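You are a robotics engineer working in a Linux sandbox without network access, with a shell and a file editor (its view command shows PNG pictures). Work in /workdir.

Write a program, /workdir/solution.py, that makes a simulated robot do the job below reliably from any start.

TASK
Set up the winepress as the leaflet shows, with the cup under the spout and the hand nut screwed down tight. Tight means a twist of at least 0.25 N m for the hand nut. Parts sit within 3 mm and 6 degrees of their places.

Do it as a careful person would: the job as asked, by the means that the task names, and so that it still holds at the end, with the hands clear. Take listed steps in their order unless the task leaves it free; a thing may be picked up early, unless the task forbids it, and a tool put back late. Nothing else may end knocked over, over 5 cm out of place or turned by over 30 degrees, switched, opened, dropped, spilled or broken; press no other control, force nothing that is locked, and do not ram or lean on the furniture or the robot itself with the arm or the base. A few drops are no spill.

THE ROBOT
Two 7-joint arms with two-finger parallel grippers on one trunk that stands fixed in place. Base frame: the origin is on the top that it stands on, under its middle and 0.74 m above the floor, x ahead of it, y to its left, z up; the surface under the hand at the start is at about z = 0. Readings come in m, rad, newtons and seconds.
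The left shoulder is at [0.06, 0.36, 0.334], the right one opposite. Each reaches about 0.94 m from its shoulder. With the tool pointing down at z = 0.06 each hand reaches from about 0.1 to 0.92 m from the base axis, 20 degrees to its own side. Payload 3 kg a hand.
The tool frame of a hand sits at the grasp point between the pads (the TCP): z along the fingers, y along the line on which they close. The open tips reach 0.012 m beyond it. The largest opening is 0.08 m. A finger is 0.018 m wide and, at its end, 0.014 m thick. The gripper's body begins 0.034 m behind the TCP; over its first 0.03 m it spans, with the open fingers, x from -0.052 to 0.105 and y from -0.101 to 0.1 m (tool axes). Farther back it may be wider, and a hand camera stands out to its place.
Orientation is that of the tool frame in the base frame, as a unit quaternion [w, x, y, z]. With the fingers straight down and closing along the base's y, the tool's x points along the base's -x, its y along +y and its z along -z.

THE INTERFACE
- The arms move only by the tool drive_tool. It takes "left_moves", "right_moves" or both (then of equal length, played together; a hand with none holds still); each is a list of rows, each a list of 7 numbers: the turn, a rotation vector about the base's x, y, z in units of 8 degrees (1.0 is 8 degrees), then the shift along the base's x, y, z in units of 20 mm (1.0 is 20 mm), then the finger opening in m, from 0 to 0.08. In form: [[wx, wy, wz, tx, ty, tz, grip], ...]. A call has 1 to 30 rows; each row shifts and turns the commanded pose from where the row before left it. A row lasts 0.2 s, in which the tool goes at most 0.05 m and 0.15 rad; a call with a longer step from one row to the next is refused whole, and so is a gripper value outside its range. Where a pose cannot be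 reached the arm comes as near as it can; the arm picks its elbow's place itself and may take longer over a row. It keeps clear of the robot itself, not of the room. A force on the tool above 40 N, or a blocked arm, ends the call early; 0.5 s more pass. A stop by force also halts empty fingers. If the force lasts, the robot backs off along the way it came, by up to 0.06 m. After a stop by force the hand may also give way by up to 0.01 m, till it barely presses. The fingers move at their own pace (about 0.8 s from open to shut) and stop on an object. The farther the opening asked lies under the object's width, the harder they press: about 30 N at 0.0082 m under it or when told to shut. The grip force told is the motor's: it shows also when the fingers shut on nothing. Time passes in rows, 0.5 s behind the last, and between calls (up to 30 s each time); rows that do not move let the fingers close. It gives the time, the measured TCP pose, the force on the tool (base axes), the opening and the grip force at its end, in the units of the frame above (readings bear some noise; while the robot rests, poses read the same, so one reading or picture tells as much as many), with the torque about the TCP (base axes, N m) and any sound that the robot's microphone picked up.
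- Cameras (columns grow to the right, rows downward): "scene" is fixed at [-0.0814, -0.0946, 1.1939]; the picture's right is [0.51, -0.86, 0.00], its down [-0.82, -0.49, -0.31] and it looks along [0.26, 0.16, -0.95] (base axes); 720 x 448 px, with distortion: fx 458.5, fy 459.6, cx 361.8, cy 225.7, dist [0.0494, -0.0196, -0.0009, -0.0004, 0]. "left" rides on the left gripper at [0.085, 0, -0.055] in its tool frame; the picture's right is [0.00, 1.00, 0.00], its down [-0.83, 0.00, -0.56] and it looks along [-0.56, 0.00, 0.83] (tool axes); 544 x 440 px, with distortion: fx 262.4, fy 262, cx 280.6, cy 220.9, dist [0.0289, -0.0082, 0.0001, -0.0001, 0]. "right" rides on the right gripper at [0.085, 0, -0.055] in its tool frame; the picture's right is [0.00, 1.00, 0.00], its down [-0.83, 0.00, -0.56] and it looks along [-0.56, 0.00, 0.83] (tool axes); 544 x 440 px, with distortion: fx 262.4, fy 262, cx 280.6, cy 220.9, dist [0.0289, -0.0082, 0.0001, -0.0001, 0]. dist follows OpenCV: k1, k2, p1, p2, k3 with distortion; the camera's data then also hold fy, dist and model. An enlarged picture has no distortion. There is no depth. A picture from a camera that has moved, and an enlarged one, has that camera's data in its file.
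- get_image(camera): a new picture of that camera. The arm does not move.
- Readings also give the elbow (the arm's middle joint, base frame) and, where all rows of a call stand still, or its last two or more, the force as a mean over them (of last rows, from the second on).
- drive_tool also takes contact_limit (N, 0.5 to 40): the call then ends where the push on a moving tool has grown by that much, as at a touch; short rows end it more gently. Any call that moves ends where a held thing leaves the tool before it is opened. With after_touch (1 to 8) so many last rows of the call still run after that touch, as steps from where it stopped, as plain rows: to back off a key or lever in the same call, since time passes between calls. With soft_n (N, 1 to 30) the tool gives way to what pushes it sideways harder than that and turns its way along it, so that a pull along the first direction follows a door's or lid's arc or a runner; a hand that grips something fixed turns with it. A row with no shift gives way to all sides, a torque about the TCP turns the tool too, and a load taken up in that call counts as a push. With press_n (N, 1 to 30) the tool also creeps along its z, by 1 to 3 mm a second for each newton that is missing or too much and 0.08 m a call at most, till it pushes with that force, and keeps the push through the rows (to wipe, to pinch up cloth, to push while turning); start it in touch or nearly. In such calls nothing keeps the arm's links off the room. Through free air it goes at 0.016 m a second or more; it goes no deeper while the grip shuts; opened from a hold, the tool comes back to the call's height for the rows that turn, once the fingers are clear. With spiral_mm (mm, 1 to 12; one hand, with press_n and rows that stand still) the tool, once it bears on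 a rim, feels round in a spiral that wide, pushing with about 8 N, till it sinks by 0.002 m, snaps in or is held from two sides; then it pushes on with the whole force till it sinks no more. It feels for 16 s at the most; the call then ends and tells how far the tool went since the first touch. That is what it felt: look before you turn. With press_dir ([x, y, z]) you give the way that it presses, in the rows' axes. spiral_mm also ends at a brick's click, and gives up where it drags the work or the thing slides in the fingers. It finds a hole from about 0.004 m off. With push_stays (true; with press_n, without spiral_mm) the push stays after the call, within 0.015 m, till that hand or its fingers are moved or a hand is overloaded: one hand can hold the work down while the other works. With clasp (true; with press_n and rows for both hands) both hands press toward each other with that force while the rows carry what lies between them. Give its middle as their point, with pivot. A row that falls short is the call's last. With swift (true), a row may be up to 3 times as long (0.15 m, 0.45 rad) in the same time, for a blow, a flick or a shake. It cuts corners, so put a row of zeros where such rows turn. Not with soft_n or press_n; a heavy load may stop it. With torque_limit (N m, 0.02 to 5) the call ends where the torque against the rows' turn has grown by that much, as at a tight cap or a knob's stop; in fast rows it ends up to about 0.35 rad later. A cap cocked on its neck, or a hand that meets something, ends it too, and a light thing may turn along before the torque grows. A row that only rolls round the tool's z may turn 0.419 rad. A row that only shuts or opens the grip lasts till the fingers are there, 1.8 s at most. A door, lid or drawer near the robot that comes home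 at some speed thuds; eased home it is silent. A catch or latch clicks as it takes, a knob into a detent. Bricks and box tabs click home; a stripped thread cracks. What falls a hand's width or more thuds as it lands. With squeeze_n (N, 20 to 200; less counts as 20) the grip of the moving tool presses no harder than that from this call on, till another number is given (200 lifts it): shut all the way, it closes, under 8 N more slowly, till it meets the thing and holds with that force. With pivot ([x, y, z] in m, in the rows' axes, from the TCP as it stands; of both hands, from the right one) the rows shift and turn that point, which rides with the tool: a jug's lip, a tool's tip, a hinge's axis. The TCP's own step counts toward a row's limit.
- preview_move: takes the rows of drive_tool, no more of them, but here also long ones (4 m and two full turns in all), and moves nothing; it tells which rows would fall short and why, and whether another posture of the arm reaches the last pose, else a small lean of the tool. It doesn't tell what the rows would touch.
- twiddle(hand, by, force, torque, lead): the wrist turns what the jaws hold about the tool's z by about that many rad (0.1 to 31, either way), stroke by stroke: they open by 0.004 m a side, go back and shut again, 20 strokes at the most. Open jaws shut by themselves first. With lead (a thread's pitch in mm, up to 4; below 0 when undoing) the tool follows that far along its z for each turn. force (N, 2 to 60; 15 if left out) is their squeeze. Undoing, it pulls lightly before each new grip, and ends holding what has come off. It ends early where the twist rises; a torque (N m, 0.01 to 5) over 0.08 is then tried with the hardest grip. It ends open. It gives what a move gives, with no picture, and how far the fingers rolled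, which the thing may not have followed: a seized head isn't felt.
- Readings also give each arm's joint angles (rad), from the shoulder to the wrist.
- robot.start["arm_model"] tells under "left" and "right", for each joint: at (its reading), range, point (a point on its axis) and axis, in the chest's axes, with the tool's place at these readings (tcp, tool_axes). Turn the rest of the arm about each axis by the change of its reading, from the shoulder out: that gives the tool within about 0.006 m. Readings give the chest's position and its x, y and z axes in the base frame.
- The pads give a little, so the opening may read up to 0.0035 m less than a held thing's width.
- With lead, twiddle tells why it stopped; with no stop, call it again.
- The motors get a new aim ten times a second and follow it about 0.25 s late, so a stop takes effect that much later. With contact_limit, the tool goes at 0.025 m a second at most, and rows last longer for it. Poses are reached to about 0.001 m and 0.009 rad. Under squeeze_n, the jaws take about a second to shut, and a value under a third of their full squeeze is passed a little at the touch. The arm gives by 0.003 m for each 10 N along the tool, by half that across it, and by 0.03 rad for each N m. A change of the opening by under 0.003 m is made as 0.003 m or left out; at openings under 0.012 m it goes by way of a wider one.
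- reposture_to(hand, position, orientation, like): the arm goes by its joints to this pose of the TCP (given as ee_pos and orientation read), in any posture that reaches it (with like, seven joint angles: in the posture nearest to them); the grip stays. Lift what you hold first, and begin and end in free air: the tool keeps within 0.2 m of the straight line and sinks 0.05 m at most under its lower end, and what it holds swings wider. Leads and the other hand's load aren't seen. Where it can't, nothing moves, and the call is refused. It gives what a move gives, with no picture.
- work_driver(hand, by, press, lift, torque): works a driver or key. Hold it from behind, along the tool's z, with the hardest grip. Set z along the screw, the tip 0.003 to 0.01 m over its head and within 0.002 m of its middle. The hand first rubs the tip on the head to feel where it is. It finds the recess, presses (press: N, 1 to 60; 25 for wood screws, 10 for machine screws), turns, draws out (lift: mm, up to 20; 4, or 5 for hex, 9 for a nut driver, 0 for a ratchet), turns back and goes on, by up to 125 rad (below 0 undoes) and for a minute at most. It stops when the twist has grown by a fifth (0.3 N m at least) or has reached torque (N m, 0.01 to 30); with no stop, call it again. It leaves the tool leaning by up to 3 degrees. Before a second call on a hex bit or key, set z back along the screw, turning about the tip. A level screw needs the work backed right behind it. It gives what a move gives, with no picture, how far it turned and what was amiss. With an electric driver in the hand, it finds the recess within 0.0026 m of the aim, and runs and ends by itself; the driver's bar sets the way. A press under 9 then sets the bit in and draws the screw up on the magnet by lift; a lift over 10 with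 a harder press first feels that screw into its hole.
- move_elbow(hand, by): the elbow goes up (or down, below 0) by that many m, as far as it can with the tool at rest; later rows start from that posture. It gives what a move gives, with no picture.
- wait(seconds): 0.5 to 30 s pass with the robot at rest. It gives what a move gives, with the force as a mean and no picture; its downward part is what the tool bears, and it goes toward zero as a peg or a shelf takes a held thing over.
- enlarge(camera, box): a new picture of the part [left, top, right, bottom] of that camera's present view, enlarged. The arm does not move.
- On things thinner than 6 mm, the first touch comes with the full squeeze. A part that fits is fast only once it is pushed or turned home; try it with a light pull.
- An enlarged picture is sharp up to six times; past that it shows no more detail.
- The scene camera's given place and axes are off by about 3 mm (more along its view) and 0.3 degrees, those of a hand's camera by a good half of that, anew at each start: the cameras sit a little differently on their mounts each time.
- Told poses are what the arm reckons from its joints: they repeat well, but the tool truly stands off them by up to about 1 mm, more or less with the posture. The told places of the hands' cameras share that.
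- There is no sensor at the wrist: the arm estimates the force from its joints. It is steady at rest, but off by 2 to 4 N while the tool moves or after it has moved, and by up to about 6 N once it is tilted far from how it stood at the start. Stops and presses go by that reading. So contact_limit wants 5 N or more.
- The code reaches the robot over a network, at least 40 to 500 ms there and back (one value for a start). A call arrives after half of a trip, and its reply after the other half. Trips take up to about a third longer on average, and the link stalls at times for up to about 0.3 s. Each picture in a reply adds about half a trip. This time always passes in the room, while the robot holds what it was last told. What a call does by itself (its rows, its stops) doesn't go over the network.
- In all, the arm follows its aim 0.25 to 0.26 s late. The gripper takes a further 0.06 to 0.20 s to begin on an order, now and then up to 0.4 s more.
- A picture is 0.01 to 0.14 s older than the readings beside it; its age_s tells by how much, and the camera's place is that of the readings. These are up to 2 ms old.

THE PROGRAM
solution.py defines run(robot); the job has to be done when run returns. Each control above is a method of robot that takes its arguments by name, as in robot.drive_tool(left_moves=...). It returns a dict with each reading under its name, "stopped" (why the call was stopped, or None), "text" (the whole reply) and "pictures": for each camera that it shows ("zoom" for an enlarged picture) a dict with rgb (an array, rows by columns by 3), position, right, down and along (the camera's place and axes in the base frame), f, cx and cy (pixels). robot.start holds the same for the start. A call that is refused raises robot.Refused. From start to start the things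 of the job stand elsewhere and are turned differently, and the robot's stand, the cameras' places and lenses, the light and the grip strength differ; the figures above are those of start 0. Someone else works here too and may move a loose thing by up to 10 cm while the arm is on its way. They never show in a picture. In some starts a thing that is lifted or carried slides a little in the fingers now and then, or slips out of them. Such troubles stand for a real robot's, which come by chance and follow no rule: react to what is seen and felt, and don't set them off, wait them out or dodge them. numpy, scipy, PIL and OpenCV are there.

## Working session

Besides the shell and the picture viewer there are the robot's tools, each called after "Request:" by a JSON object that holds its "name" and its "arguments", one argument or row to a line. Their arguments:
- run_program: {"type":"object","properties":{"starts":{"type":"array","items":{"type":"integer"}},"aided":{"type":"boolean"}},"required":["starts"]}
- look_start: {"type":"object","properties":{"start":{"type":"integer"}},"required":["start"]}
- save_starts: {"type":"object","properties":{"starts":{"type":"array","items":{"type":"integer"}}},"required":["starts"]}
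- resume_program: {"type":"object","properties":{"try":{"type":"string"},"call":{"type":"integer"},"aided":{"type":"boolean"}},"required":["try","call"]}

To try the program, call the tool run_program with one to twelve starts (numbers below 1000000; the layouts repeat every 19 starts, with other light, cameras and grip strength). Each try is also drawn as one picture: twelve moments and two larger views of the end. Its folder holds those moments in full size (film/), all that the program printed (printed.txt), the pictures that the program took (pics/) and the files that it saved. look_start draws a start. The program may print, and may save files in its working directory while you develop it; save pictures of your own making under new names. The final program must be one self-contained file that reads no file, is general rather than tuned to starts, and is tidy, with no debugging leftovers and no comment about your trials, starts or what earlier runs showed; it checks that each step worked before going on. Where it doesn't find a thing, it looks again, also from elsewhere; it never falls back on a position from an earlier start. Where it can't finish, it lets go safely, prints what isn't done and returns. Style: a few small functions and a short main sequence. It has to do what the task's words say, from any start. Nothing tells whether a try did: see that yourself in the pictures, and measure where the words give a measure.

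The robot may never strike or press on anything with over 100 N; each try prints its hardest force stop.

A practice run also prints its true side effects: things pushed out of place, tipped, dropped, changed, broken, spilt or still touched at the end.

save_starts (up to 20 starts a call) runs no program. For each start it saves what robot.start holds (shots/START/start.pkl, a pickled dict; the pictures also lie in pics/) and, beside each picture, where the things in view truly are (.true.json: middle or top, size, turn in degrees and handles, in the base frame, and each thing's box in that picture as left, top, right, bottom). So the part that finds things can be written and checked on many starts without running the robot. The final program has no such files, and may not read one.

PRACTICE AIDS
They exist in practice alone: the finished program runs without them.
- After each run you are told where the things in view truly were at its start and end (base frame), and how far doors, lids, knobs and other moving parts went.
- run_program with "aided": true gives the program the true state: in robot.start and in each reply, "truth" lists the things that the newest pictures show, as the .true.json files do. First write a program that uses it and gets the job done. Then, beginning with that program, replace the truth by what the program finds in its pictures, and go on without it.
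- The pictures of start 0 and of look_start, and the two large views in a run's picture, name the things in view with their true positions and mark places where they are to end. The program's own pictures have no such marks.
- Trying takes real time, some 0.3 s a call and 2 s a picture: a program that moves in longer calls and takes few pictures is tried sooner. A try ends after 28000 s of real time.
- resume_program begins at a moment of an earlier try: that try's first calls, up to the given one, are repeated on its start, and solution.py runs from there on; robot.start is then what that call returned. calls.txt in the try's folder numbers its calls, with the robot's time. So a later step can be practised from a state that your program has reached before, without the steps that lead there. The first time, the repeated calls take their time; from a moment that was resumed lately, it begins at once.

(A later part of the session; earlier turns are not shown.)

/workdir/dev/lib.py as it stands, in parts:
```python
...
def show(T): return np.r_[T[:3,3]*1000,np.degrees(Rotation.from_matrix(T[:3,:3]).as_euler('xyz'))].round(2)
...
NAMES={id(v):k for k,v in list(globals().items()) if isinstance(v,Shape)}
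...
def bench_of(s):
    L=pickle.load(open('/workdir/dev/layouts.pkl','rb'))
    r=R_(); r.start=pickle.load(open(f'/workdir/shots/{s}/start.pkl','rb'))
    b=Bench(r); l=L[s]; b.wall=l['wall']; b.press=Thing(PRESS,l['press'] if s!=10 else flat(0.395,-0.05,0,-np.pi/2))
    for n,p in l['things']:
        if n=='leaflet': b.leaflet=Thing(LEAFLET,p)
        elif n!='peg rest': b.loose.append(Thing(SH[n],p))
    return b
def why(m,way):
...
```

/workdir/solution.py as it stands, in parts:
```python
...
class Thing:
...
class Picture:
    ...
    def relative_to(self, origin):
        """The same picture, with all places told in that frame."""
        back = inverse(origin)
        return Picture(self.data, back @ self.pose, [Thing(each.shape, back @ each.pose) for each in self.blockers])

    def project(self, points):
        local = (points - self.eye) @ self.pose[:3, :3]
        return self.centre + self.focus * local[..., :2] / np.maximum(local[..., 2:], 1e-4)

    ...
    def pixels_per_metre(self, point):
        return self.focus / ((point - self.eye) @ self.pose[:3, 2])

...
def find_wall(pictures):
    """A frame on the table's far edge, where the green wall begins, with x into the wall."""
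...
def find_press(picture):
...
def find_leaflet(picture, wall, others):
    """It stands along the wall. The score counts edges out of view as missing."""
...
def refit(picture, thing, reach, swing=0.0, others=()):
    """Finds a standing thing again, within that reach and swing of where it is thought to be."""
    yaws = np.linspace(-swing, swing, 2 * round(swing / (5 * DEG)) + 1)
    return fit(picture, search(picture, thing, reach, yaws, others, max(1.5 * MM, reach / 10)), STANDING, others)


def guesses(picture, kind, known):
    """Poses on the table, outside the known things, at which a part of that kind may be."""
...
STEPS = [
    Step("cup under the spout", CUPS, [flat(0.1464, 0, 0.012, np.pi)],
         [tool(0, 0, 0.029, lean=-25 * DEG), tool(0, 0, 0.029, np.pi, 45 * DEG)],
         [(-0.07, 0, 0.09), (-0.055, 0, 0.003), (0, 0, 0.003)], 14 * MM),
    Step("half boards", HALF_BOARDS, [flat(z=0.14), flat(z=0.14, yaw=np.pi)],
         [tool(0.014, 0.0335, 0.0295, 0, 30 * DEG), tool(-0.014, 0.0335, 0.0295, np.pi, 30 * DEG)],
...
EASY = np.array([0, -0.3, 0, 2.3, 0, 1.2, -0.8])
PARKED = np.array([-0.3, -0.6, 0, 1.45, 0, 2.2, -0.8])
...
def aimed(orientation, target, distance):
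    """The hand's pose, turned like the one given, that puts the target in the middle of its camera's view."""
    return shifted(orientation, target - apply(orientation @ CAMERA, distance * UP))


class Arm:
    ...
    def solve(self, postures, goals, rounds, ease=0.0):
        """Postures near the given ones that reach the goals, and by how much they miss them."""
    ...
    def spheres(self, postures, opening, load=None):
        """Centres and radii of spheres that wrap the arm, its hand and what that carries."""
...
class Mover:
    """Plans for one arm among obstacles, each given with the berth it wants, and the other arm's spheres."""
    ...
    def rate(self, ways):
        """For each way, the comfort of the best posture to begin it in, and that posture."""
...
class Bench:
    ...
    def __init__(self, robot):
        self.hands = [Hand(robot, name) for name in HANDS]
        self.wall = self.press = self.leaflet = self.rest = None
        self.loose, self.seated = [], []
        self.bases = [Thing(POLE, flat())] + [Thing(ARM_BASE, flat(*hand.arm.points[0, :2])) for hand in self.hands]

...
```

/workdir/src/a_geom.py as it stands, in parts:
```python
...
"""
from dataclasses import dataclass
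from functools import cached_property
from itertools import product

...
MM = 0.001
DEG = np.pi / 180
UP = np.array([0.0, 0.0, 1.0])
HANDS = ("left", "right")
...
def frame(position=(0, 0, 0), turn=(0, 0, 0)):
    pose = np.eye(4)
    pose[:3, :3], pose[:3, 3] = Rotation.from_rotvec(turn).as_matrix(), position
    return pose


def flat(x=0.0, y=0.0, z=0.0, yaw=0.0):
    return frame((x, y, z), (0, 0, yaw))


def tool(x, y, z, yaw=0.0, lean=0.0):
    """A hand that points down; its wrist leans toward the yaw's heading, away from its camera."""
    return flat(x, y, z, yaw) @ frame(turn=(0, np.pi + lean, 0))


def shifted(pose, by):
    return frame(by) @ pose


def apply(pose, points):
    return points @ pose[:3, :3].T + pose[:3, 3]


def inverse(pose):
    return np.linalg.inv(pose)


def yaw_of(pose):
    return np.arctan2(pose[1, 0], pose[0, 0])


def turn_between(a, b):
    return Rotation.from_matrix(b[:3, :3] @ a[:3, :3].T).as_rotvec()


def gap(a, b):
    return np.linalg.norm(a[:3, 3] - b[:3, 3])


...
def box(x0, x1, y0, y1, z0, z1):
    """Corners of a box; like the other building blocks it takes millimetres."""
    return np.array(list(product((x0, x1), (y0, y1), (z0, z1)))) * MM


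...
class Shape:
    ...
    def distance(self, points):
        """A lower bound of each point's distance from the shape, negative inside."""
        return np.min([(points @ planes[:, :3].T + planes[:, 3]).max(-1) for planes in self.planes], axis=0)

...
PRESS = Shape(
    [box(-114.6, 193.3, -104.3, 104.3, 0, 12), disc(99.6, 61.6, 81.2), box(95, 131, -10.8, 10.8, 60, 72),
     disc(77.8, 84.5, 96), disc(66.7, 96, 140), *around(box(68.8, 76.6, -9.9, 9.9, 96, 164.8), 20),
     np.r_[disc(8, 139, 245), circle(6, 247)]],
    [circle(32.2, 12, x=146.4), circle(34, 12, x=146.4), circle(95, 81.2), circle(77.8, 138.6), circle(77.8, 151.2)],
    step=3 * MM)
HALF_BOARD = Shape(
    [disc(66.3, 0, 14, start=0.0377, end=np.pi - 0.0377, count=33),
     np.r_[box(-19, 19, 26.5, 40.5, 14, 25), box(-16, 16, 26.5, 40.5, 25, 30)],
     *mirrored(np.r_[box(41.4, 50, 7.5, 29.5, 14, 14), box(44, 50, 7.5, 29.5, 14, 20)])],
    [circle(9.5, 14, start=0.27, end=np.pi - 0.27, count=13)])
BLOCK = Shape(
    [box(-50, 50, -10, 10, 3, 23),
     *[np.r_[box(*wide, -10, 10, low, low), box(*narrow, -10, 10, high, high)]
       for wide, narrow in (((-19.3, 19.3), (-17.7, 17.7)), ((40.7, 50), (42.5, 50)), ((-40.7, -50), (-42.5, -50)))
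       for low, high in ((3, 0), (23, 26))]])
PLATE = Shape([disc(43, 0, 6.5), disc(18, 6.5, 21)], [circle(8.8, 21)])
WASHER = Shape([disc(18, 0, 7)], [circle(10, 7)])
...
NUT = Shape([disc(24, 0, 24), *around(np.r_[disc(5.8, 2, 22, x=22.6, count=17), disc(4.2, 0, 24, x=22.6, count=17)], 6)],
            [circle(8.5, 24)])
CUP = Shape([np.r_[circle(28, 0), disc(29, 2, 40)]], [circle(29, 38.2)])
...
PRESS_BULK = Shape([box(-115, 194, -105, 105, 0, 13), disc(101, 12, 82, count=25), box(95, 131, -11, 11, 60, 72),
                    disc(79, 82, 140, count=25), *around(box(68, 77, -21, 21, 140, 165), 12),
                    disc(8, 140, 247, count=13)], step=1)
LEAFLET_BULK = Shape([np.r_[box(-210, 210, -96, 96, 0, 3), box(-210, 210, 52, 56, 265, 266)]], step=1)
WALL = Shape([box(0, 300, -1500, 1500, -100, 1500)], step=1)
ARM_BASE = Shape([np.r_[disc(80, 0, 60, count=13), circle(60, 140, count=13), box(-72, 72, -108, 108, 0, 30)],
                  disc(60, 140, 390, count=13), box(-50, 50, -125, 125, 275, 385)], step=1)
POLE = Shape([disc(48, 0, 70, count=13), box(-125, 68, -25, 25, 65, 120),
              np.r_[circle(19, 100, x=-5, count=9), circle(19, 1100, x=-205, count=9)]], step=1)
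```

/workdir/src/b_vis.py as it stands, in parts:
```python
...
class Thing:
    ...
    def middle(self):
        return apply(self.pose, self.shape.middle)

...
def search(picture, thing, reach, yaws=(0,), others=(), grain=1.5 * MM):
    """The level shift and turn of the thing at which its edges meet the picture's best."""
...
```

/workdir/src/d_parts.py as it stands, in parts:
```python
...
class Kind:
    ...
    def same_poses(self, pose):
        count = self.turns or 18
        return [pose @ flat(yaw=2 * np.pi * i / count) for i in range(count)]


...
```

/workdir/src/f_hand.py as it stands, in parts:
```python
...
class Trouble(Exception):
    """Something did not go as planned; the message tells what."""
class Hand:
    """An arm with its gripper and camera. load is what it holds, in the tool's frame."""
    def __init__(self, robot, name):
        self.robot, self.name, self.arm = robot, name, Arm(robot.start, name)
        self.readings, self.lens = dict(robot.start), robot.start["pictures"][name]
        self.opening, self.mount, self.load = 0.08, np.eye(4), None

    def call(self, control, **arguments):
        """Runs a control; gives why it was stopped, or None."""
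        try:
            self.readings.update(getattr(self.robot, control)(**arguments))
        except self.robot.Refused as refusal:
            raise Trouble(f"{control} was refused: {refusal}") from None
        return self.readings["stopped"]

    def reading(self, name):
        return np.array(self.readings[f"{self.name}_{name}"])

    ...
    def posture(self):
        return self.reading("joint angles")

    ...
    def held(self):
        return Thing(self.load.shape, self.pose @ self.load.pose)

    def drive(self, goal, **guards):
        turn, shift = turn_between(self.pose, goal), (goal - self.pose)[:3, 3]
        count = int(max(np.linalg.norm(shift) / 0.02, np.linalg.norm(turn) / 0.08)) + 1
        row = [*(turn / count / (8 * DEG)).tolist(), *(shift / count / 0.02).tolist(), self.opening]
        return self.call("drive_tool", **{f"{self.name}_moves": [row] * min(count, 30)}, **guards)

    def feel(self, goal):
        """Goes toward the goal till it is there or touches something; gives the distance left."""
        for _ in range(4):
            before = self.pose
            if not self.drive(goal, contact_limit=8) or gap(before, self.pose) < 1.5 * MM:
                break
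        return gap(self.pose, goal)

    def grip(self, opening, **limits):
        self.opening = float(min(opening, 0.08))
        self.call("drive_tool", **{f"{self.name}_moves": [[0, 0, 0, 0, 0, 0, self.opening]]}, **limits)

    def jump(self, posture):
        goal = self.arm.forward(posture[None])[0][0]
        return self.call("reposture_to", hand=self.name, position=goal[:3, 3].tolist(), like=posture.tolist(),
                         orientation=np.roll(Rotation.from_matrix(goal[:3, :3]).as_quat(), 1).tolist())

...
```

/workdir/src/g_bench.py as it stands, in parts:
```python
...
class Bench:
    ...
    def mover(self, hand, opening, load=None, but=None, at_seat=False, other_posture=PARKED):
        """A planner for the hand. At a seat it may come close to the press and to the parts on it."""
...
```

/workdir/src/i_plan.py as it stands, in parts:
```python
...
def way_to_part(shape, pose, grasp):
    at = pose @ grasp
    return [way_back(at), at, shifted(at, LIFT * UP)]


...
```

```bash
cd /workdir; cat > dev/t14.py <<'EOF'
exec(open('dev/lib.py').read())
for s,xy in ((13,(0.12,-0.02)),(16,(0.10,0.19))):
    b=bench_of(s); part=min(b.loose,key=lambda p:np.linalg.norm(p.middle[:2]-xy)); step=next(x for x in STEPS if x.kind.shape is part.shape); print(s,step.name,show(part.pose),[(NAMES[id(t.shape)],t.middle[:2].round(2)) for t in b.loose if np.linalg.norm(t.middle-part.middle)<0.22])
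    for h in b.hands:
        m=b.mover(h,min(step.kind.width+0.024,0.08),but=part)
        for gi,g in enumerate(step.kind.grasps):
            if gi%5 not in (0,1,4): continue
            for p in step.kind.same_poses(part.pose):
                w=why(m,way_to_part(part.shape,p,g))
                import re
                ok=[x for x in w.split(' | ') if x.startswith('miss0') and int(re.search(r':(-?\d+)@',x).group(1))>-22]
                if ok: print('  ',h.name,gi,round(np.degrees(yaw_of(p@g@flat(yaw=np.pi)))),ok[:2])
EOF
export OMP_NUM_THREADS=1 OPENBLAS_NUM_THREADS=1; python dev/t14.py; python - <<'EOF'
from PIL import Image
a=[Image.open(f'/workdir/shots/{s}/pics/000_scene.png') for s in (13,16)]
m=Image.new('RGB',(a[0].width+a[1].width,max(i.height for i in a)));m.paste(a[0],(0,0));m.paste(a[1],(a[0].width,0));m.save('/workdir/my/m.png')
EOF
```

```text
13 lower blocks [ 120.  -23.    0.    0.    0. -154.] [('HALF_BOARD', array([0.15, 0.14])), ('BLOCK', array([ 0.12, -0.02]))]
   left 0 -154 ['miss0 q4:0.28 POLE:-3@19', 'miss0 q4:0.29 POLE:-3@18']
   left 0 26 ['miss0 q7:0.05 POLE:-1@24']
   left 1 26 ['miss0 q4:0.32 POLE:-3@20', 'miss0 q4:0.30 POLE:-3@20']
   left 4 -154 ['miss0 q4:0.33 PRESS_BULK:-7@20', 'miss0 q4:0.31 PRESS_BULK:-7@20']
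   left 5 -154 ['miss0 q4:0.25 PRESS_BULK:-7@20', 'miss0 q4:0.25 PRESS_BULK:-7@20']
   left 6 -154 ['miss0 q4:0.38 POLE:-8@25', 'miss0 q4:0.40 POLE:-8@25']
   left 6 26 ['miss0 q4:0.34 POLE:-13@14', 'miss0 q4:0.32 POLE:-13@14']
   left 10 26 ['miss0 q4:0.25 POLE:-7@20', 'miss0 q4:0.25 POLE:-10@45']
   left 11 26 ['miss0 q4:0.31 PRESS_BULK:-8@36', 'miss0 q4:0.29 PRESS_BULK:-8@36']
   left 14 -154 ['miss0 q4:0.35 POLE:-12@2', 'miss0 q4:0.33 POLE:-12@2']
   right 0 -154 ['miss0 q4:0.14 POLE:-3@19', 'miss0 q4:0.14 POLE:-3@18']
   right 0 26 ['miss0 q4:0.14 POLE:-1@24', 'miss0 q4:0.14 POLE:-1@16']
   right 1 26 ['miss0 q4:0.33 POLE:-3@20', 'miss0 q4:0.31 POLE:-3@20']
   right 4 -154 ['miss0 q4:0.36 PRESS_BULK:-7@20', 'miss0 q4:0.34 PRESS_BULK:-7@20']
   right 5 -154 ['miss0 q4:0.21 PRESS_BULK:-7@20', 'miss0 q4:0.22 PRESS_BULK:-7@20']
   right 6 -154 ['miss0 q4:0.23 POLE:-8@25', 'miss0 q6:0.10 POLE:-16@40']
   right 6 26 ['miss0 q4:0.25 POLE:-13@14', 'miss0 q4:0.24 POLE:-13@14']
   right 10 26 ['miss0 q4:0.21 POLE:-7@20', 'miss0 q4:0.22 POLE:-7@20']
   right 11 26 ['miss0 q4:0.42 PRESS_BULK:-8@36', 'miss0 q4:0.40 PRESS_BULK:-8@36']
   right 14 -154 ['miss0 q4:0.28 POLE:-12@2', 'miss0 q4:0.26 POLE:-12@2']
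   right 14 26 ['miss0 q4:0.08 POLE:-13@22']
16 half boards [  93.49  226.16    0.      0.      0.   -164.  ] [('HALF_BOARD', array([0.1 , 0.19]))]
   right 1 -164 ['miss0 q4:0.80 POLE:-18@45', 'miss0 q4:0.84 ARM_BASE:-17@0']
   right 5 16 ['miss0 q4:0.84 ARM_BASE:-18@16', 'miss0 q7:0.34 ARM_BASE:-18@16']
   right 11 -164 ['miss0 q4:0.80 ARM_BASE:-19@0', 'miss0 q4:0.84 ARM_BASE:-19@0']
   right 15 16 ['miss0 q4:0.85 ARM_BASE:-21@16', 'miss0 q7:0.36 ARM_BASE:-21@16']
   right 19 16 ['miss0 q7:0.02 POLE:-19@45']
   right 20 -164 ['miss0 q4:0.83 ARM_BASE:-19@0', 'miss0 q4:0.86 ARM_BASE:-19@0']
   right 21 -164 ['miss0 q4:0.83 ARM_BASE:-14@0']
   right 25 16 ['miss0 q4:0.82 ARM_BASE:-16@16', 'miss0 q7:0.32 ARM_BASE:-16@16']
```

View /workdir/my/m.png

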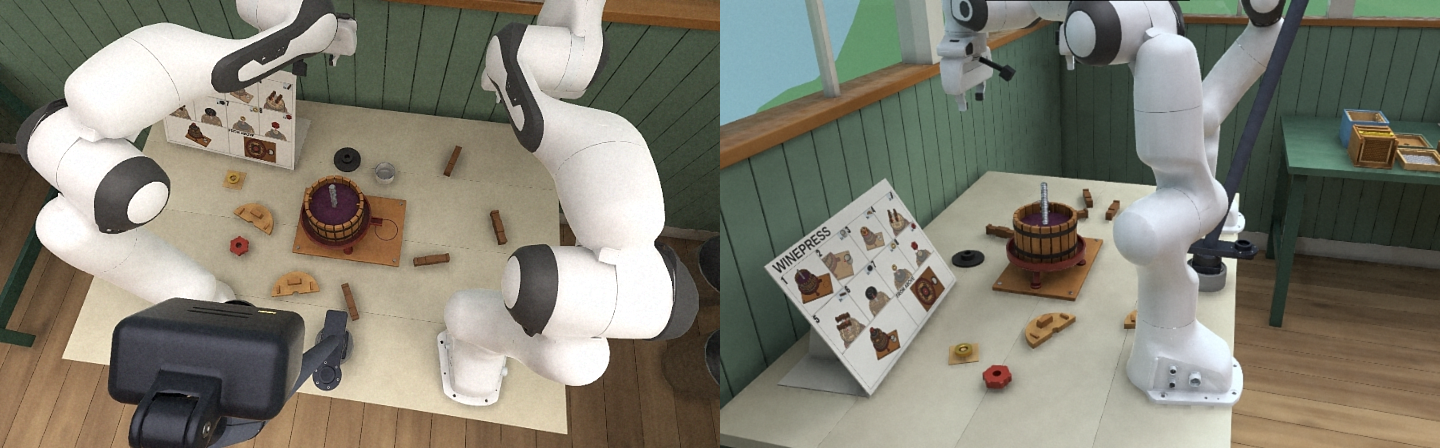

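```bash
cd /workdir; python - <<'EOF'
p='src/a_geom.py'; s=open(p).read()
s=s.replace("box(-72, 72, -108, 108, 0, 30)],","box(-110, 65, -108, 108, 0, 30)],")
open(p,'w').write(s)
EOF
cat > src/d_parts.py <<'EOF'


# ---------------------------------------------------------------- the parts and their seats

@dataclass(eq=False)
class Grasp:
    """The hand's pose in a part's frame, the part's width between the pads, and the opening to come in with."""
    pose: np.ndarray
    width: float
    gape: float


def pinch(width, sole, x=0, y=0, yaw=0, lean=0, spare=24):
    """A grasp in mm and degrees: the pads' middle over x, y, and the lowest edge of the finger tips at sole."""
    height = sole + 7 * np.cos(lean * DEG) + 9 * abs(np.sin(lean * DEG))
    pose = tool(x * MM, y * MM, height * MM, yaw * DEG, lean * DEG) @ frame((0, 0, -5 * MM))
    return Grasp(pose, width * MM, min(width + spare, 80) * MM)


@dataclass(eq=False)
class Kind:
    """A kind of loose part.

    turns: in how many turns about its axis it looks the same (0: in any).
    grasps: ways to take it off the table. stances: how it may rest there.
    """
    name: str
    shape: Shape
    count: int
    colour: tuple
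    turns: int
    grasps: list
    stances: tuple = (flat(),)
    squeeze: float = 200

    def same_poses(self, pose):
        count = self.turns or 18
        return [pose @ flat(yaw=2 * np.pi * i / count) for i in range(count)]


LEANS = (0, 22, 10, 33, 45, 60, -12, -25)
PLATES = Kind("pressure plate", PLATE, 1, ((-1.3, -0.02, -0.1), (0.35, 0.05, 0.06)), 0,
              [pinch(36, 8.5, lean=lean) for lean in LEANS])
NUTS = Kind("hand nut", NUT, 1, ((-0.75, 0.68, -0.02), (0.5, 0.2, 0.1)), 6,
            [pinch(50, 5, yaw=30, lean=lean) for lean in LEANS])
HALF_BOARDS = Kind("half board", HALF_BOARD, 2, ((-0.2, 0.22, 0.28), (0.22, 0.05, 0.08)), 1,
                   [pinch(width, 15, 0, 33.5, yaw + back, lean, spare) for lean in LEANS for back in (0, 180)
                    for width, yaw, spare in ((14, 0, 24), (38, 90, 13))])
BLOCKS = Kind("block", BLOCK, 4, ((-0.7, 0.28, 0.2), (0.35, 0.09, 0.14)), 2,
              [pinch(20, 7, x, lean=lean) for x in (0, -35, 35) for lean in LEANS])
WASHERS = Kind("washer", WASHER, 1, ((-0.2, 0.17, 0.56), (0.4, 0.08, 0.13)), 0,
               [pinch(36, 0, lean=lean) for lean in LEANS[:5]], (flat(z=0.008), flat()))
CUPS = Kind("cup", CUP, 1, ((-0.4, -0.02, -0.09), (0.4, 0.035, 0.045)), 0,
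            [pinch(58, 15, lean=lean) for lean in LEANS], squeeze=20)
KINDS = {kind.shape: kind for kind in (PLATES, NUTS, HALF_BOARDS, BLOCKS, WASHERS, CUPS)}


@dataclass(eq=False)
class Step:
    """A step of the leaflet.

    seats: where the parts go, in the press's frame (x from the spindle toward the spout).
    grasps: those that leave the hand room at the seat.
    way: offsets from the seat through which the part comes in; it is aligned at the last one.
    play: by how much the fingers open to let go.
    """
    name: str
    kind: Kind
    seats: list
    grasps: list
    way: list
    play: float = 12 * MM


STEPS = [
    Step("cup under the spout", CUPS, [flat(0.1464, 0, 0.012)], [pinch(58, 15, lean=lean) for lean in (-25, 22, 45)],
         [(0.03, 0, 0.075), (0.025, 0, 0.005), (0, 0, 0.005)]),
    Step("half boards", HALF_BOARDS, [flat(z=0.14), flat(z=0.14, yaw=np.pi)],
         [pinch(14, 14.8, 11.5, 33.5, 0, 30), pinch(14, 14.8, -11.5, 33.5, 180, 30)],
         [(0, 0.02, 0.125), (0, 0.02, 0.034), (0, 0.002, 0.032)], 5 * MM),
    Step("lower blocks", BLOCKS, [flat(0.03, 0, 0.154, np.pi / 2), flat(-0.03, 0, 0.154, np.pi / 2)],
         [pinch(20, 13, 50), pinch(20, 13, 47.5, lean=20)], [(0, 0, 0.115), (0, 0, 0.024)], 6 * MM),
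    Step("upper blocks", BLOCKS, [flat(0, 0.03, 0.174), flat(0, -0.03, 0.174)],
         [pinch(20, 9, 40), pinch(20, 9, 32, lean=20), pinch(20, 9, 25, lean=45)],
         [(0, 0, 0.095), (0, 0, 0.015)], 6 * MM),
    Step("pressure plate", PLATES, [flat(z=0.2)], PLATES.grasps[:2], [(0, 0, 0.085), (0, 0, 0.053)]),
    Step("washer", WASHERS, [flat(z=0.221)], WASHERS.grasps[:1], [(0, 0, 0.065), (0, 0, 0.032)]),
    Step("hand nut", NUTS, [flat(z=0.238)], NUTS.grasps[:2], [(0, 0, 0.05), (0, 0, 0.015)]),
]
NUT_DOWN = flat(z=0.228)
EOF
cat > src/g_bench.py <<'EOF'


# ---------------------------------------------------------------- planning and getting about

LIFT = 0.06


class Bench:
    """The two hands, and what is known to stand where."""

    def __init__(self, robot):
        self.hands = [Hand(robot, name) for name in HANDS]
        self.wall = self.press = self.leaflet = None
        self.loose, self.seated = [], []
        self.bases = [Thing(POLE, flat())] + [Thing(ARM_BASE, flat(*hand.arm.points[0, :2])) for hand in self.hands]

    def other(self, hand):
        return self.hands[hand is self.hands[0]]

    def things(self, but=None):
        known = [*self.bases, self.press, self.leaflet, *self.loose, *self.seated]
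        return [thing for thing in known if thing and thing is not but]

    def lacks(self, kind):
        return sum(part.shape is kind.shape for part in self.loose + self.seated) < kind.count

    def mover(self, hand, opening, load=None, but=None, at_seat=False, other_posture=PARKED):
        """A planner for the hand. At a seat it may come close to the press and to the parts on it."""
        obstacles = [(Thing(WALL, self.wall), 0.03)] + [(base, 2 * MM) for base in self.bases]
        obstacles += [(part, 4 * MM) for part in self.loose + self.seated * (not at_seat) if part is not but]
        if self.press:
            obstacles.append((Thing(PRESS_BULK, self.press.pose), 0 if at_seat else 4 * MM))
        if self.leaflet:
            obstacles.append((Thing(LEAFLET_BULK, self.leaflet.pose), 0.008))
        return Mover(hand.arm, opening, load, obstacles, self.other(hand).arm.spheres(other_posture[None], 0.08))

    @property
    def floor(self):
        """The height above which fast moves meet nothing unknown."""
        return 0.048 if self.press and self.leaflet else 0.29


@dataclass
class Choice:
    """A hand, the posture that it begins in, and how it holds a part that is at the pose."""
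    comfort: float = -np.inf
    hand: Hand = None
    posture: np.ndarray = None
    pose: np.ndarray = None
    grasp: Grasp = None

    def __bool__(self):
        return bool(np.isfinite(self.comfort))


def best(choices):
    return max(choices, key=lambda choice: choice.comfort, default=Choice())


def choices(hand, mover, ways, poses, grasp=None):
    """One choice for each way. Postures from which something went wrong count for less."""
    comforts, postures = mover.rate(ways)
    for failed in hand.failures:
        comforts -= np.abs(postures - failed).max(1) < 0.3
    return [Choice(comfort, hand, posture, pose, grasp) for comfort, posture, pose in zip(comforts, postures, poses)]


def backed_off(pose):
    return pose @ frame((0, 0, -0.07))


def ways_to_take(bench, hand, grasp, poses, part=None):
    ways = [[backed_off(at), at, shifted(at, LIFT * UP)] for at in np.array(poses) @ grasp.pose]
    return choices(hand, bench.mover(hand, grasp.gape, but=part), ways, poses, grasp)


def way_to_take(bench, hand, grasp, part):
    return best(ways_to_take(bench, hand, grasp, KINDS[part.shape].same_poses(part.pose), part))


def way_to_seat(bench, hand, grasp, step, seat, part=None):
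    seat = bench.press.pose @ seat
    poses = step.kind.same_poses(seat)
    ways = [[shifted(at, seat[:3, :3] @ offset) for offset in step.way] + [at, backed_off(at)]
            for at in np.array(poses) @ grasp.pose]
    return best(choices(hand, bench.mover(hand, grasp.width + step.play, but=part, at_seat=True), ways, poses, grasp))


def ways_to_view(bench, hand, target, distance, leans):
    poses = [aimed(tool(0, 0, 0, yaw * DEG, lean * DEG), target, distance)
             for yaw in range(0, 360, 20) for lean in leans]
    return choices(hand, bench.mover(hand, 0.08), [[pose] for pose in poses], poses)


def travel(bench, hand, posture):
    """Takes the hand through free air to the posture."""
    mover = bench.mover(hand, hand.reading("grip_width"), hand.load, other_posture=bench.other(hand).posture)
    route = mover.route(hand.posture, posture, bench.floor)
    if route is None:
        raise Trouble(f"no free route for the {hand.name} arm")
    for a, b in zip([hand.posture, *route], route):
        count = int(np.abs(b - a)[:6].max() / 1.1) + 1
        for share in np.arange(1, count + 1) / count:
            if stopped := hand.jump(a + share * (b - a)):
                raise Trouble(stopped)


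def park(bench, hand):
    if np.abs(hand.posture - PARKED).max() > 0.1:
        travel(bench, hand, PARKED)


def go(bench, choice):
    """Brings the chosen hand to its posture, with the other one out of the way."""
    if not choice:
        raise Trouble("out of reach")
    choice.hand.attempt = choice.posture
    park(bench, bench.other(choice.hand))
    travel(bench, choice.hand, choice.posture)
    choice.hand.call("wait", seconds=0.5)
EOF
rm src/i_plan.py
cat > src/h_look.py <<'EOF'


# ---------------------------------------------------------------- looking around

SPOTS = [(0.36, 0.28), (0.36, -0.28), (0.15, 0), (0.58, -0.05), (0.55, -0.45), (0.2, -0.5), (0.58, 0.3), (0.25, 0.55)]
FREE = [4 * MM] * 3 + [1 * DEG] * 3


def tour(bench, spots):
    """Takes a camera over each spot in turn, first looking straight down and then aslant; yields its hand."""
    for lean, (x, y) in product((34, 5), spots):
        hand = bench.hands[bool(y < 0)]
        try:
            go(bench, best(ways_to_view(bench, hand, np.array([x, y, 0]), 0.5, [lean])))
        except Trouble:
            continue
        yield hand


def note_fixtures(bench, picture):
    if not bench.press and (press := find_press(picture)).score > 0.58:
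        bench.press = press
    if not bench.leaflet and (leaflet := find_leaflet(picture, bench.wall, bench.things())).score > 0.48:
        bench.leaflet = leaflet
    return bench.press and bench.leaflet


def get_bearings(bench):
    """Finds the wall before anything moves, then parks the arms and finds the press and the leaflet."""
    for swing in (0, 0.3, -0.6, 0.3):
        for hand in bench.hands * bool(swing):
            hand.drive(hand.pose @ flat(yaw=swing))
        pictures = [hand.picture() for hand in bench.hands]
        if (wall := find_wall(pictures)) is not None:
            bench.wall = wall
            break
    else:
        raise Trouble("the wall was not found")
    for hand in bench.hands * 2:
        with suppress(Trouble):
            park(bench, hand)
    views = chain(pictures, (hand.picture() for hand in tour(bench, SPOTS)))
    if not any(note_fixtures(bench, picture) for picture in views):
        raise Trouble("the press or the leaflet was not found")


def sightings_of_press(bench, hand):
    """Pictures of the press from four sides, each with where it seems to stand."""
    views = [view for view in ways_to_view(bench, hand, apply(bench.press.pose, 0.13 * UP), 0.32, (8, 45))
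             if view.comfort > 1.2]
    sightings, taken = [], [best(views).pose]
    while views and len(sightings) < 4:
        view = views.pop(np.argmax([min(np.linalg.norm(turn_between(view.pose, pose)) for pose in taken)
                                    for view in views]))
        with suppress(Trouble):
            go(bench, view)
            picture = hand.picture(bench.press)
            press = fit(picture, refit(picture, bench.press, 0.012), FREE)
            if press.score > 0.55:
                sightings.append((picture, press)), taken.append(view.pose)
    return sightings


def calibrate(bench):
    """Finds how the cameras truly sit on the hands, and with that where the press truly stands."""
    sightings = [sightings_of_press(bench, hand) for hand in bench.hands]
    if min(map(len, sightings)) < 2:
        raise Trouble("the press could not be seen well")
    spread = np.r_[0.02, 0.02, 0.05, ([2 * MM] * 3 + [0.25 * DEG] * 3) * 2]

    def poses(values):
        x, y, yaw, *mounts = values * spread
        return bench.press.pose @ flat(x, y, 0, yaw), [frame(*mount) for mount in np.reshape(mounts, (2, 2, 3))]

    def misses(values):
        press, mounts = poses(values)
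        return np.r_[values, np.ravel([
            (picture.project(apply(picture.pose @ inverse(picture.pose @ mount) @ press, PRESS.skin))
             - picture.project(apply(seen.pose, PRESS.skin))) / picture.pixels_per_metre(seen.middle) / (2 * MM)
            for mount, each in zip(mounts, sightings) for picture, seen in each])]

    bench.press.pose, mounts = poses(least_squares(misses, np.zeros(15), loss="soft_l1").x)
    for hand, mount in zip(bench.hands, mounts):
        hand.mount = mount


def scan(bench, hand):
    """Adds the missing parts that the hand's camera sees, each borne out by an enlarged picture."""
    wide = hand.picture()
    for kind in filter(bench.lacks, KINDS.values()):
        for guess in sorted(guesses(wide, kind, bench.things()), key=lambda guess: -guess.score):
            if guess.score > 0.45 and bench.lacks(kind) and all(
                    part.distance(guess.middle[None])[0] > 0.01 for part in bench.loose):
                part = refit(hand.picture(guess), guess, 5 * MM, 5 * DEG, bench.things())
                if part.score > 0.6:
                    bench.loose.append(part)


def survey(bench, spots=()):
    """Looks around, at the given spots first, till every part is accounted for."""
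    if any(map(bench.lacks, KINDS.values())):
        for hand in tour(bench, [*spots, *SPOTS]):
            scan(bench, hand)
            if not any(map(bench.lacks, KINDS.values())):
                break
EOF
cat > src/i_work.py <<'EOF'


# ---------------------------------------------------------------- handling the parts

IN_PADS = [5 * MM, 5 * MM, 1 * MM, 0.7 * DEG, 0.7 * DEG, 8 * DEG]
KNOWN = [1.5 * MM, 1.5 * MM, 1 * MM, 0.15 * DEG, 0.15 * DEG, 0.5 * DEG]
SEATED = [3 * MM] * 3 + [3 * DEG, 3 * DEG, 5 * DEG]


def reach(hand, goal, slack=3 * MM):
    if (left := hand.feel(goal)) > slack:
        raise Trouble(f"the {hand.name} hand stopped {left / MM:.0f} mm short")


def look_at_load(bench, hand):
    """Measures how the load sits between the pads, where it may have slid or swung."""
    pads = hand.pose @ frame(turn=(np.pi / 2, 0, 0))
    picture = hand.picture(hand.held).relative_to(pads)
    others = [Thing(thing.shape, inverse(pads) @ thing.pose) for thing in [bench.press]]
    before = Thing(hand.load.shape, inverse(pads) @ hand.held.pose)
    same = fit(picture, before, IN_PADS, others)
    slid = fit(picture, search(picture, before, 0.014, np.arange(-28, 29, 4) * DEG, others), IN_PADS, others)
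    load = slid if slid.score > same.score + 0.08 else same
    if load.score < 0.45:
        raise Trouble(f"the {KINDS[load.shape].name} does not show in the hand")
    hand.load = Thing(load.shape, inverse(hand.pose) @ pads @ load.pose, load.score)


def look_at_press(bench, hand):
    """The press's pose as the hand's camera sees it from where it is."""
    others = bench.seated + ([hand.held] if hand.load else [])
    press = fit(hand.picture(), bench.press, KNOWN, others)
    return (press if press.score > 0.45 else bench.press).pose


def pick(bench, choice, part):
    hand, grasp, kind = choice.hand, choice.grasp, KINDS[part.shape]
    hand.grip(grasp.gape)
    go(bench, choice)
    seen = refit(hand.picture(part), Thing(part.shape, choice.pose), 0.012, 10 * DEG, bench.things(but=part))
    bench.loose.remove(part)
    bench.last_seen = [part.middle[:2]]
    if seen.score < 0.55:
        raise Trouble(f"the {kind.name} is no longer where it was")
    at = seen.pose @ grasp.pose
    reach(hand, at @ frame((0, 0, -0.045)))
    reach(hand, at)
    hand.grip(0, squeeze_n=kind.squeeze)
    hand.load = Thing(part.shape, inverse(grasp.pose))
    if abs(hand.reading("grip_width") - grasp.width) > 4 * MM:
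        hand.load = None
        hand.grip(grasp.gape)
        raise Trouble(f"the fingers did not close on the {kind.name}")
    reach(hand, shifted(hand.pose, LIFT * UP), 0.01)
    look_at_load(bench, hand)


def lower(hand, pose):
    """Brings the load down on to the pose, and a little farther if nothing bears it there."""
    goal = pose @ inverse(hand.load.pose)
    hand.feel(shifted(goal, -2.5 * MM * UP))
    return (hand.pose - goal)[2, 3]


def let_go(hand, play):
    hand.load = None
    hand.grip(hand.reading("grip_width") + play)
    reach(hand, backed_off(hand.pose), 0.01)


def hold_of(hand):
    return Grasp(inverse(hand.load.pose), float(hand.reading("grip_width")), 0.08)


def place(bench, hand, step, seat):
    choice = way_to_seat(bench, hand, hold_of(hand), step, seat)
    go(bench, choice)
    target = inverse(bench.press.pose) @ choice.pose
    stops = [shifted(target, seat[:3, :3] @ offset) for offset in step.way]
    look_at_load(bench, hand)
    for stop in stops[1:]:
        reach(hand, bench.press.pose @ stop @ inverse(hand.load.pose))
    for _ in range(3):
        look_at_load(bench, hand)
        press = look_at_press(bench, hand)
        goal = press @ stops[-1] @ inverse(hand.load.pose)
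        if gap(hand.held.pose, press @ stops[-1]) < 0.7 * MM and np.linalg.norm(turn_between(goal, hand.pose)) < DEG:
            break
        reach(hand, goal)
    if (left := lower(hand, press @ target)) > 2.5 * MM:
        raise Trouble(f"the {step.kind.name} stopped {left / MM:.0f} mm above its seat")
    let_go(hand, step.play)
    check_seat(bench, hand, Thing(step.kind.shape, target))


def check_seat(bench, hand, wanted):
    """Books the part as seated if it shows at the wanted pose on the press."""
    wanted = Thing(wanted.shape, look_at_press(bench, hand) @ wanted.pose)
    part = fit(hand.picture(wanted), wanted, SEATED, [bench.press, *bench.seated], 3 * MM)
    off, turn = np.linalg.norm(part.middle - wanted.middle), np.linalg.norm(turn_between(part.pose, wanted.pose))
    if part.score < 0.45 or off > 2.5 * MM or turn > 4.5 * DEG:
        if part.score > 0.45:
            bench.loose.append(part)
        raise Trouble(f"the {KINDS[part.shape].name} is off its seat")
    bench.seated.append(part)


def free_poses(bench, kind):
    """Poses on open table, well away from everything."""
    spots = np.array([(x, y, 0.01) for x in np.arange(0.24, 0.66, 0.05) for y in np.arange(-0.4, 0.41, 0.05)])
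    things = [Thing(WALL, bench.wall), Thing(LEAFLET_BULK, bench.leaflet.pose), *bench.things()]
    room = np.min([thing.distance(spots) for thing in things], axis=0)
    spots = spots[room > kind.shape.radius + 0.035]
    yaws = np.arange(0, 360, 30) * DEG
    return [flat(x, y, 0, yaw) @ frame(-kind.shape.middle * (1, 1, 0))
            for x, y, _ in spots[::len(spots) // 24 + 1] for yaw in yaws]


def set_down(bench, hand, holds):
    """Puts the load on the table, if possible where one of the holds (a hand and its grasp) can take it."""
    kind, hold = KINDS[hand.load.shape], hold_of(hand)
    hold.gape = hold.width + 0.012
    ways = list(filter(None, ways_to_take(bench, hand, hold, free_poses(bench, kind))))
    if not ways:
        raise Trouble(f"no room to put the {kind.name} down")
    poses = [way.pose for way in ways]
    later = [[way.comfort for way in ways_to_take(bench, *each, poses)] for each in holds]
    for way, comfort in zip(ways, np.max(later + [[-2] * len(ways)], axis=0)):
        way.comfort += comfort
    choice = best(ways)
    choice.posture = hand.arm.solve(choice.posture[None], shifted(choice.pose @ hold.pose, LIFT * UP)[None], 8)[0][0]
    go(bench, choice)
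    look_at_load(bench, hand)
    reach(hand, shifted(choice.pose @ inverse(hand.load.pose), 0.02 * UP))
    lower(hand, choice.pose)
    let_go(hand, 0.012)
    bench.loose.append(Thing(kind.shape, choice.pose))


def fetch_and_seat(bench, step, seats):
    """Seats the handiest part and returns its seat; or moves an awkward one to where it can be taken well."""
    parts = [part for part in bench.loose if part.shape is step.kind.shape]
    if not parts:
        raise Trouble(f"no {step.kind.name} was found")
    options, holds = [], []
    for hand, grasp in product(bench.hands, step.grasps):
        comfort, seat = max((way_to_seat(bench, hand, grasp, step, seat, parts[0]).comfort, i)
                            for i, seat in enumerate(seats))
        if np.isfinite(comfort):
            holds.append((hand, grasp))
            for part in parts:
                choice = way_to_take(bench, hand, grasp, part)
                options.append((comfort + choice.comfort, choice, part, seat))
    if not holds:
        raise Trouble("the seat is out of reach")
    _, choice, part, seat = max(options, key=lambda option: option[0])
    if choice:
        pick(bench, choice, part)
        place(bench, choice.hand, step, seats[seat])
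        del seats[seat]
    else:
        choice = best(way_to_take(bench, hand, grasp, parts[0]) for hand in bench.hands for grasp in step.kind.grasps)
        if not choice:
            raise Trouble(f"the {step.kind.name} cannot be grasped where it lies")
        pick(bench, choice, parts[0])
        set_down(bench, choice.hand, holds)


def recover(bench):
    """Backs the hands out of whatever they were doing and frees them."""
    for hand in bench.hands:
        if hand.attempt is not None:
            hand.failures.append(hand.attempt)
        if hand.load and hand.reading("grip_width") < 5 * MM:
            hand.load, bench.last_seen = None, [hand.pose[:2, 3]]
        if hand.pose[2, 3] < 0.3:
            hand.feel(shifted(hand.pose, 0.08 * UP))
        if hand.load:
            set_down(bench, hand, [])


def do_step(bench, step):
    seats = list(step.seats)
    for _ in range(8 * len(seats)):
        try:
            survey(bench, bench.last_seen)
            fetch_and_seat(bench, step, seats)
        except Trouble as trouble:
            print(f"{step.name}: {trouble}")
            recover(bench)
        if not seats:
            return
    raise Trouble("too many tries")


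def tighten(bench):
    nut, grasp = bench.seated[-1], NUTS.grasps[0]
    ways = [way for hand in bench.hands
            for way in ways_to_take(bench, hand, grasp, NUTS.same_poses(flat(*nut.pose[:3, 3], yaw_of(nut.pose))), nut)]
    for way in filter(None, ways):
        way.comfort -= 0.3 * abs(way.posture[6] - EASY[6])
    choice = best(ways)
    hand = choice.hand
    hand.grip(grasp.gape)
    go(bench, choice)
    nut = fit(hand.picture(nut), Thing(NUT, choice.pose), FREE, bench.things(but=nut))
    reach(hand, flat(*nut.pose[:3, 3], yaw_of(nut.pose)) @ grasp.pose)
    for _ in range(4):
        if stopped := hand.call("twiddle", hand=hand.name, by=31, force=15, torque=0.45, lead=2):
            break
    print(stopped)
    hand.opening = 0.08
    reach(hand, backed_off(hand.pose))


def run(robot):
    bench = Bench(robot)
    try:
        get_bearings(bench)
        calibrate(bench)
        for step in STEPS:
            do_step(bench, step)
        tighten(bench)
        for hand in bench.hands:
            park(bench, hand)
    except Trouble as trouble:
        print("Not done:", trouble)
EOF
python - <<'EOF'
p='/workdir/src/a_geom.py'; s=open(p).read()
s=s.replace("from dataclasses import","from contextlib import suppress\nfrom dataclasses import").replace("from itertools import product","from itertools import chain, product")
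open(p,'w').write(s)
p='/workdir/src/f_hand.py'; s=open(p).read()
s=s.replace("""np.eye(4), None
""","""np.eye(4), None
        self.attempt, self.failures = None, []
""")
open(p,'w').write(s)
p='/workdir/src/g_bench.py'; s=open(p).read()
s=s.replace("self.loose, self.seated = [], []","self.loose, self.seated, self.last_seen = [], [], []")
open(p,'w').write(s)
EOF
cat > dev/hook.py <<'EOF'


# ---- dev hook
import pickle, sys, time, traceback
np.set_printoptions(precision=2, suppress=True, linewidth=200)
_NAMES = {id(v): k for k, v in list(globals().items()) if isinstance(v, Shape)}
_TN = {'HALF_BOARD': 'half board', 'BLOCK': 'notched block', 'PLATE': 'pressure plate', 'WASHER': 'thick washer', 'NUT': 'hand nut', 'CUP': 'enamel cup', 'LEAFLET': 'leaflet'}
_S = dict(n=0, t=0, fits=[], log=open('log.txt', 'w'), truth=[], depth=0, bench=None)
def _log(*a):
    print(f"{_S['n']:4d} {_S['t']:6.1f}", ' ' * _S['depth'], *a, file=_S['log'], flush=True)
def _show(T): return np.r_[T[:3, 3] * 1000, np.degrees(Rotation.from_matrix(T[:3, :3]).as_euler('xyz'))].round(1)
def _th(t): return (_NAMES[id(t.shape)], t.pose, t.score)
def _vs(t):
    n = _TN.get(_NAMES[id(t.shape)]); c = [x for x in _S['truth'] if x['name'] == n]
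    if not c: return ''
    m = apply(t.pose, np.array([0, 0.0345, 0.015])) if t.shape is HALF_BOARD else t.middle
    x = min(c, key=lambda x: np.linalg.norm(m - x['centre']))
    return f"truth-est {((x['centre'] - m) * 1000).round(1)} yaw {x['yaw']} tilt {x['tilt']}"
_call = Hand.call
def _call2(self, control, **a):
    try: r = _call(self, control, **a)
    except Trouble as e:
        _log('REFUSED', control, e); raise
    _S['n'] += 1; _S['t'] = self.readings['t']
    if 'truth' in self.readings and control == 'enlarge':
        t = self.readings['truth']; _S['truth'] = t['things'] if isinstance(t, dict) else t
    if control == 'enlarge':
        self.readings['pictures']['zoom']['n'] = _S['n']
    elif control != 'wait':
        rows = a.get(self.name + '_moves')
        what = f"{len(rows)}x{np.array(rows[0][3:6]) * 20 * len(rows)} g{rows[0][6] * 1000:.0f}" if rows else ''
        extra = [l[:200] for l in self.readings['text'].split('\n') if not l.startswith(('left_', 'right_', 'chest', 't:', 'left joints', 'right joints', 'stopped in row')) and l]
        _log('.', self.name[0], control, what, _show(self.pose), 'w%.1f' % (self.reading('grip_width') * 1000), 'F', self.reading('contact_force'), 'q', self.posture, ('STOP ' + r[:90]) if r else '', *extra)
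    return r
Hand.call = _call2
_fit = fit
def fit(picture, thing, slack, others=(), reach=2 * MM):
    r = _fit(picture, thing, slack, others, reach)
    who = sys._getframe(1).f_code.co_name
    if who == 'refit': who = sys._getframe(2).f_code.co_name
    if who not in ('guesses', '<genexpr>', 'find_leaflet', 'find_press'):
        _S['fits'].append(dict(who=who, n=picture.data.get('n'), pose=picture.pose, blockers=[_th(t) for t in picture.blockers], thing=_th(thing), others=[_th(t) for t in others], slack=slack, reach=reach, result=_th(r), truth=_S['truth']))
        _log('fit', who, _NAMES[id(r.shape)], '%.2f' % r.score, _show(r.pose), 'moved', ((r.middle - thing.middle) * 1000).round(1), _vs(r) if who != 'look_at_load' else '')
    return r
def _wrap(name, after=None):
    f = globals()[name]
    def g(*a, **k):
        if not after: _log('>', name, *[x.name for x in a if hasattr(x, 'name')], *[f'{x.hand.name} {x.comfort:.2f}' for x in a if isinstance(x, Choice) and x])
        _S['depth'] += 1
        try: r = f(*a, **k)
        except Trouble as e:
            _log('!', name, e); raise
        finally: _S['depth'] -= 1
        if after: after(r, *a)
        return r
    globals()[name] = g
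for _n in ('pick', 'place', 'set_down', 'recover', 'do_step', 'tighten', 'scan'): _wrap(_n)
_wrap('look_at_load', lambda r, b, h: _log('load', _show(h.load.pose), _vs(h.held)))
_wrap('calibrate', lambda r, b: _log('press', _show(b.press.pose), *[_show(h.mount) for h in b.hands]))
_wrap('get_bearings', lambda r, b: _log('wall', _show(b.wall), 'press', _show(b.press.pose), '%.2f' % b.press.score, 'leaflet', _show(b.leaflet.pose), '%.2f' % b.leaflet.score))
_run = run
def run(robot):
    try: _run(robot)
    except Exception: _log(traceback.format_exc()); raise
    finally: pickle.dump(_S['fits'], open('fits.pkl', 'wb'))
EOF
cat > mk.sh <<'EOF'
#!/bin/sh
cd /workdir; cat src/[a-z]_*.py > solution.py
[ "$1" = final ] || cat dev/hook.py >> solution.py
python -m pyflakes solution.py 2>/dev/null | head; python -c "import ast;ast.parse(open('/workdir/solution.py').read())"; wc -l solution.py
EOF
chmod +x mk.sh; ./mk.sh
```

```text
1296 solution.py
```

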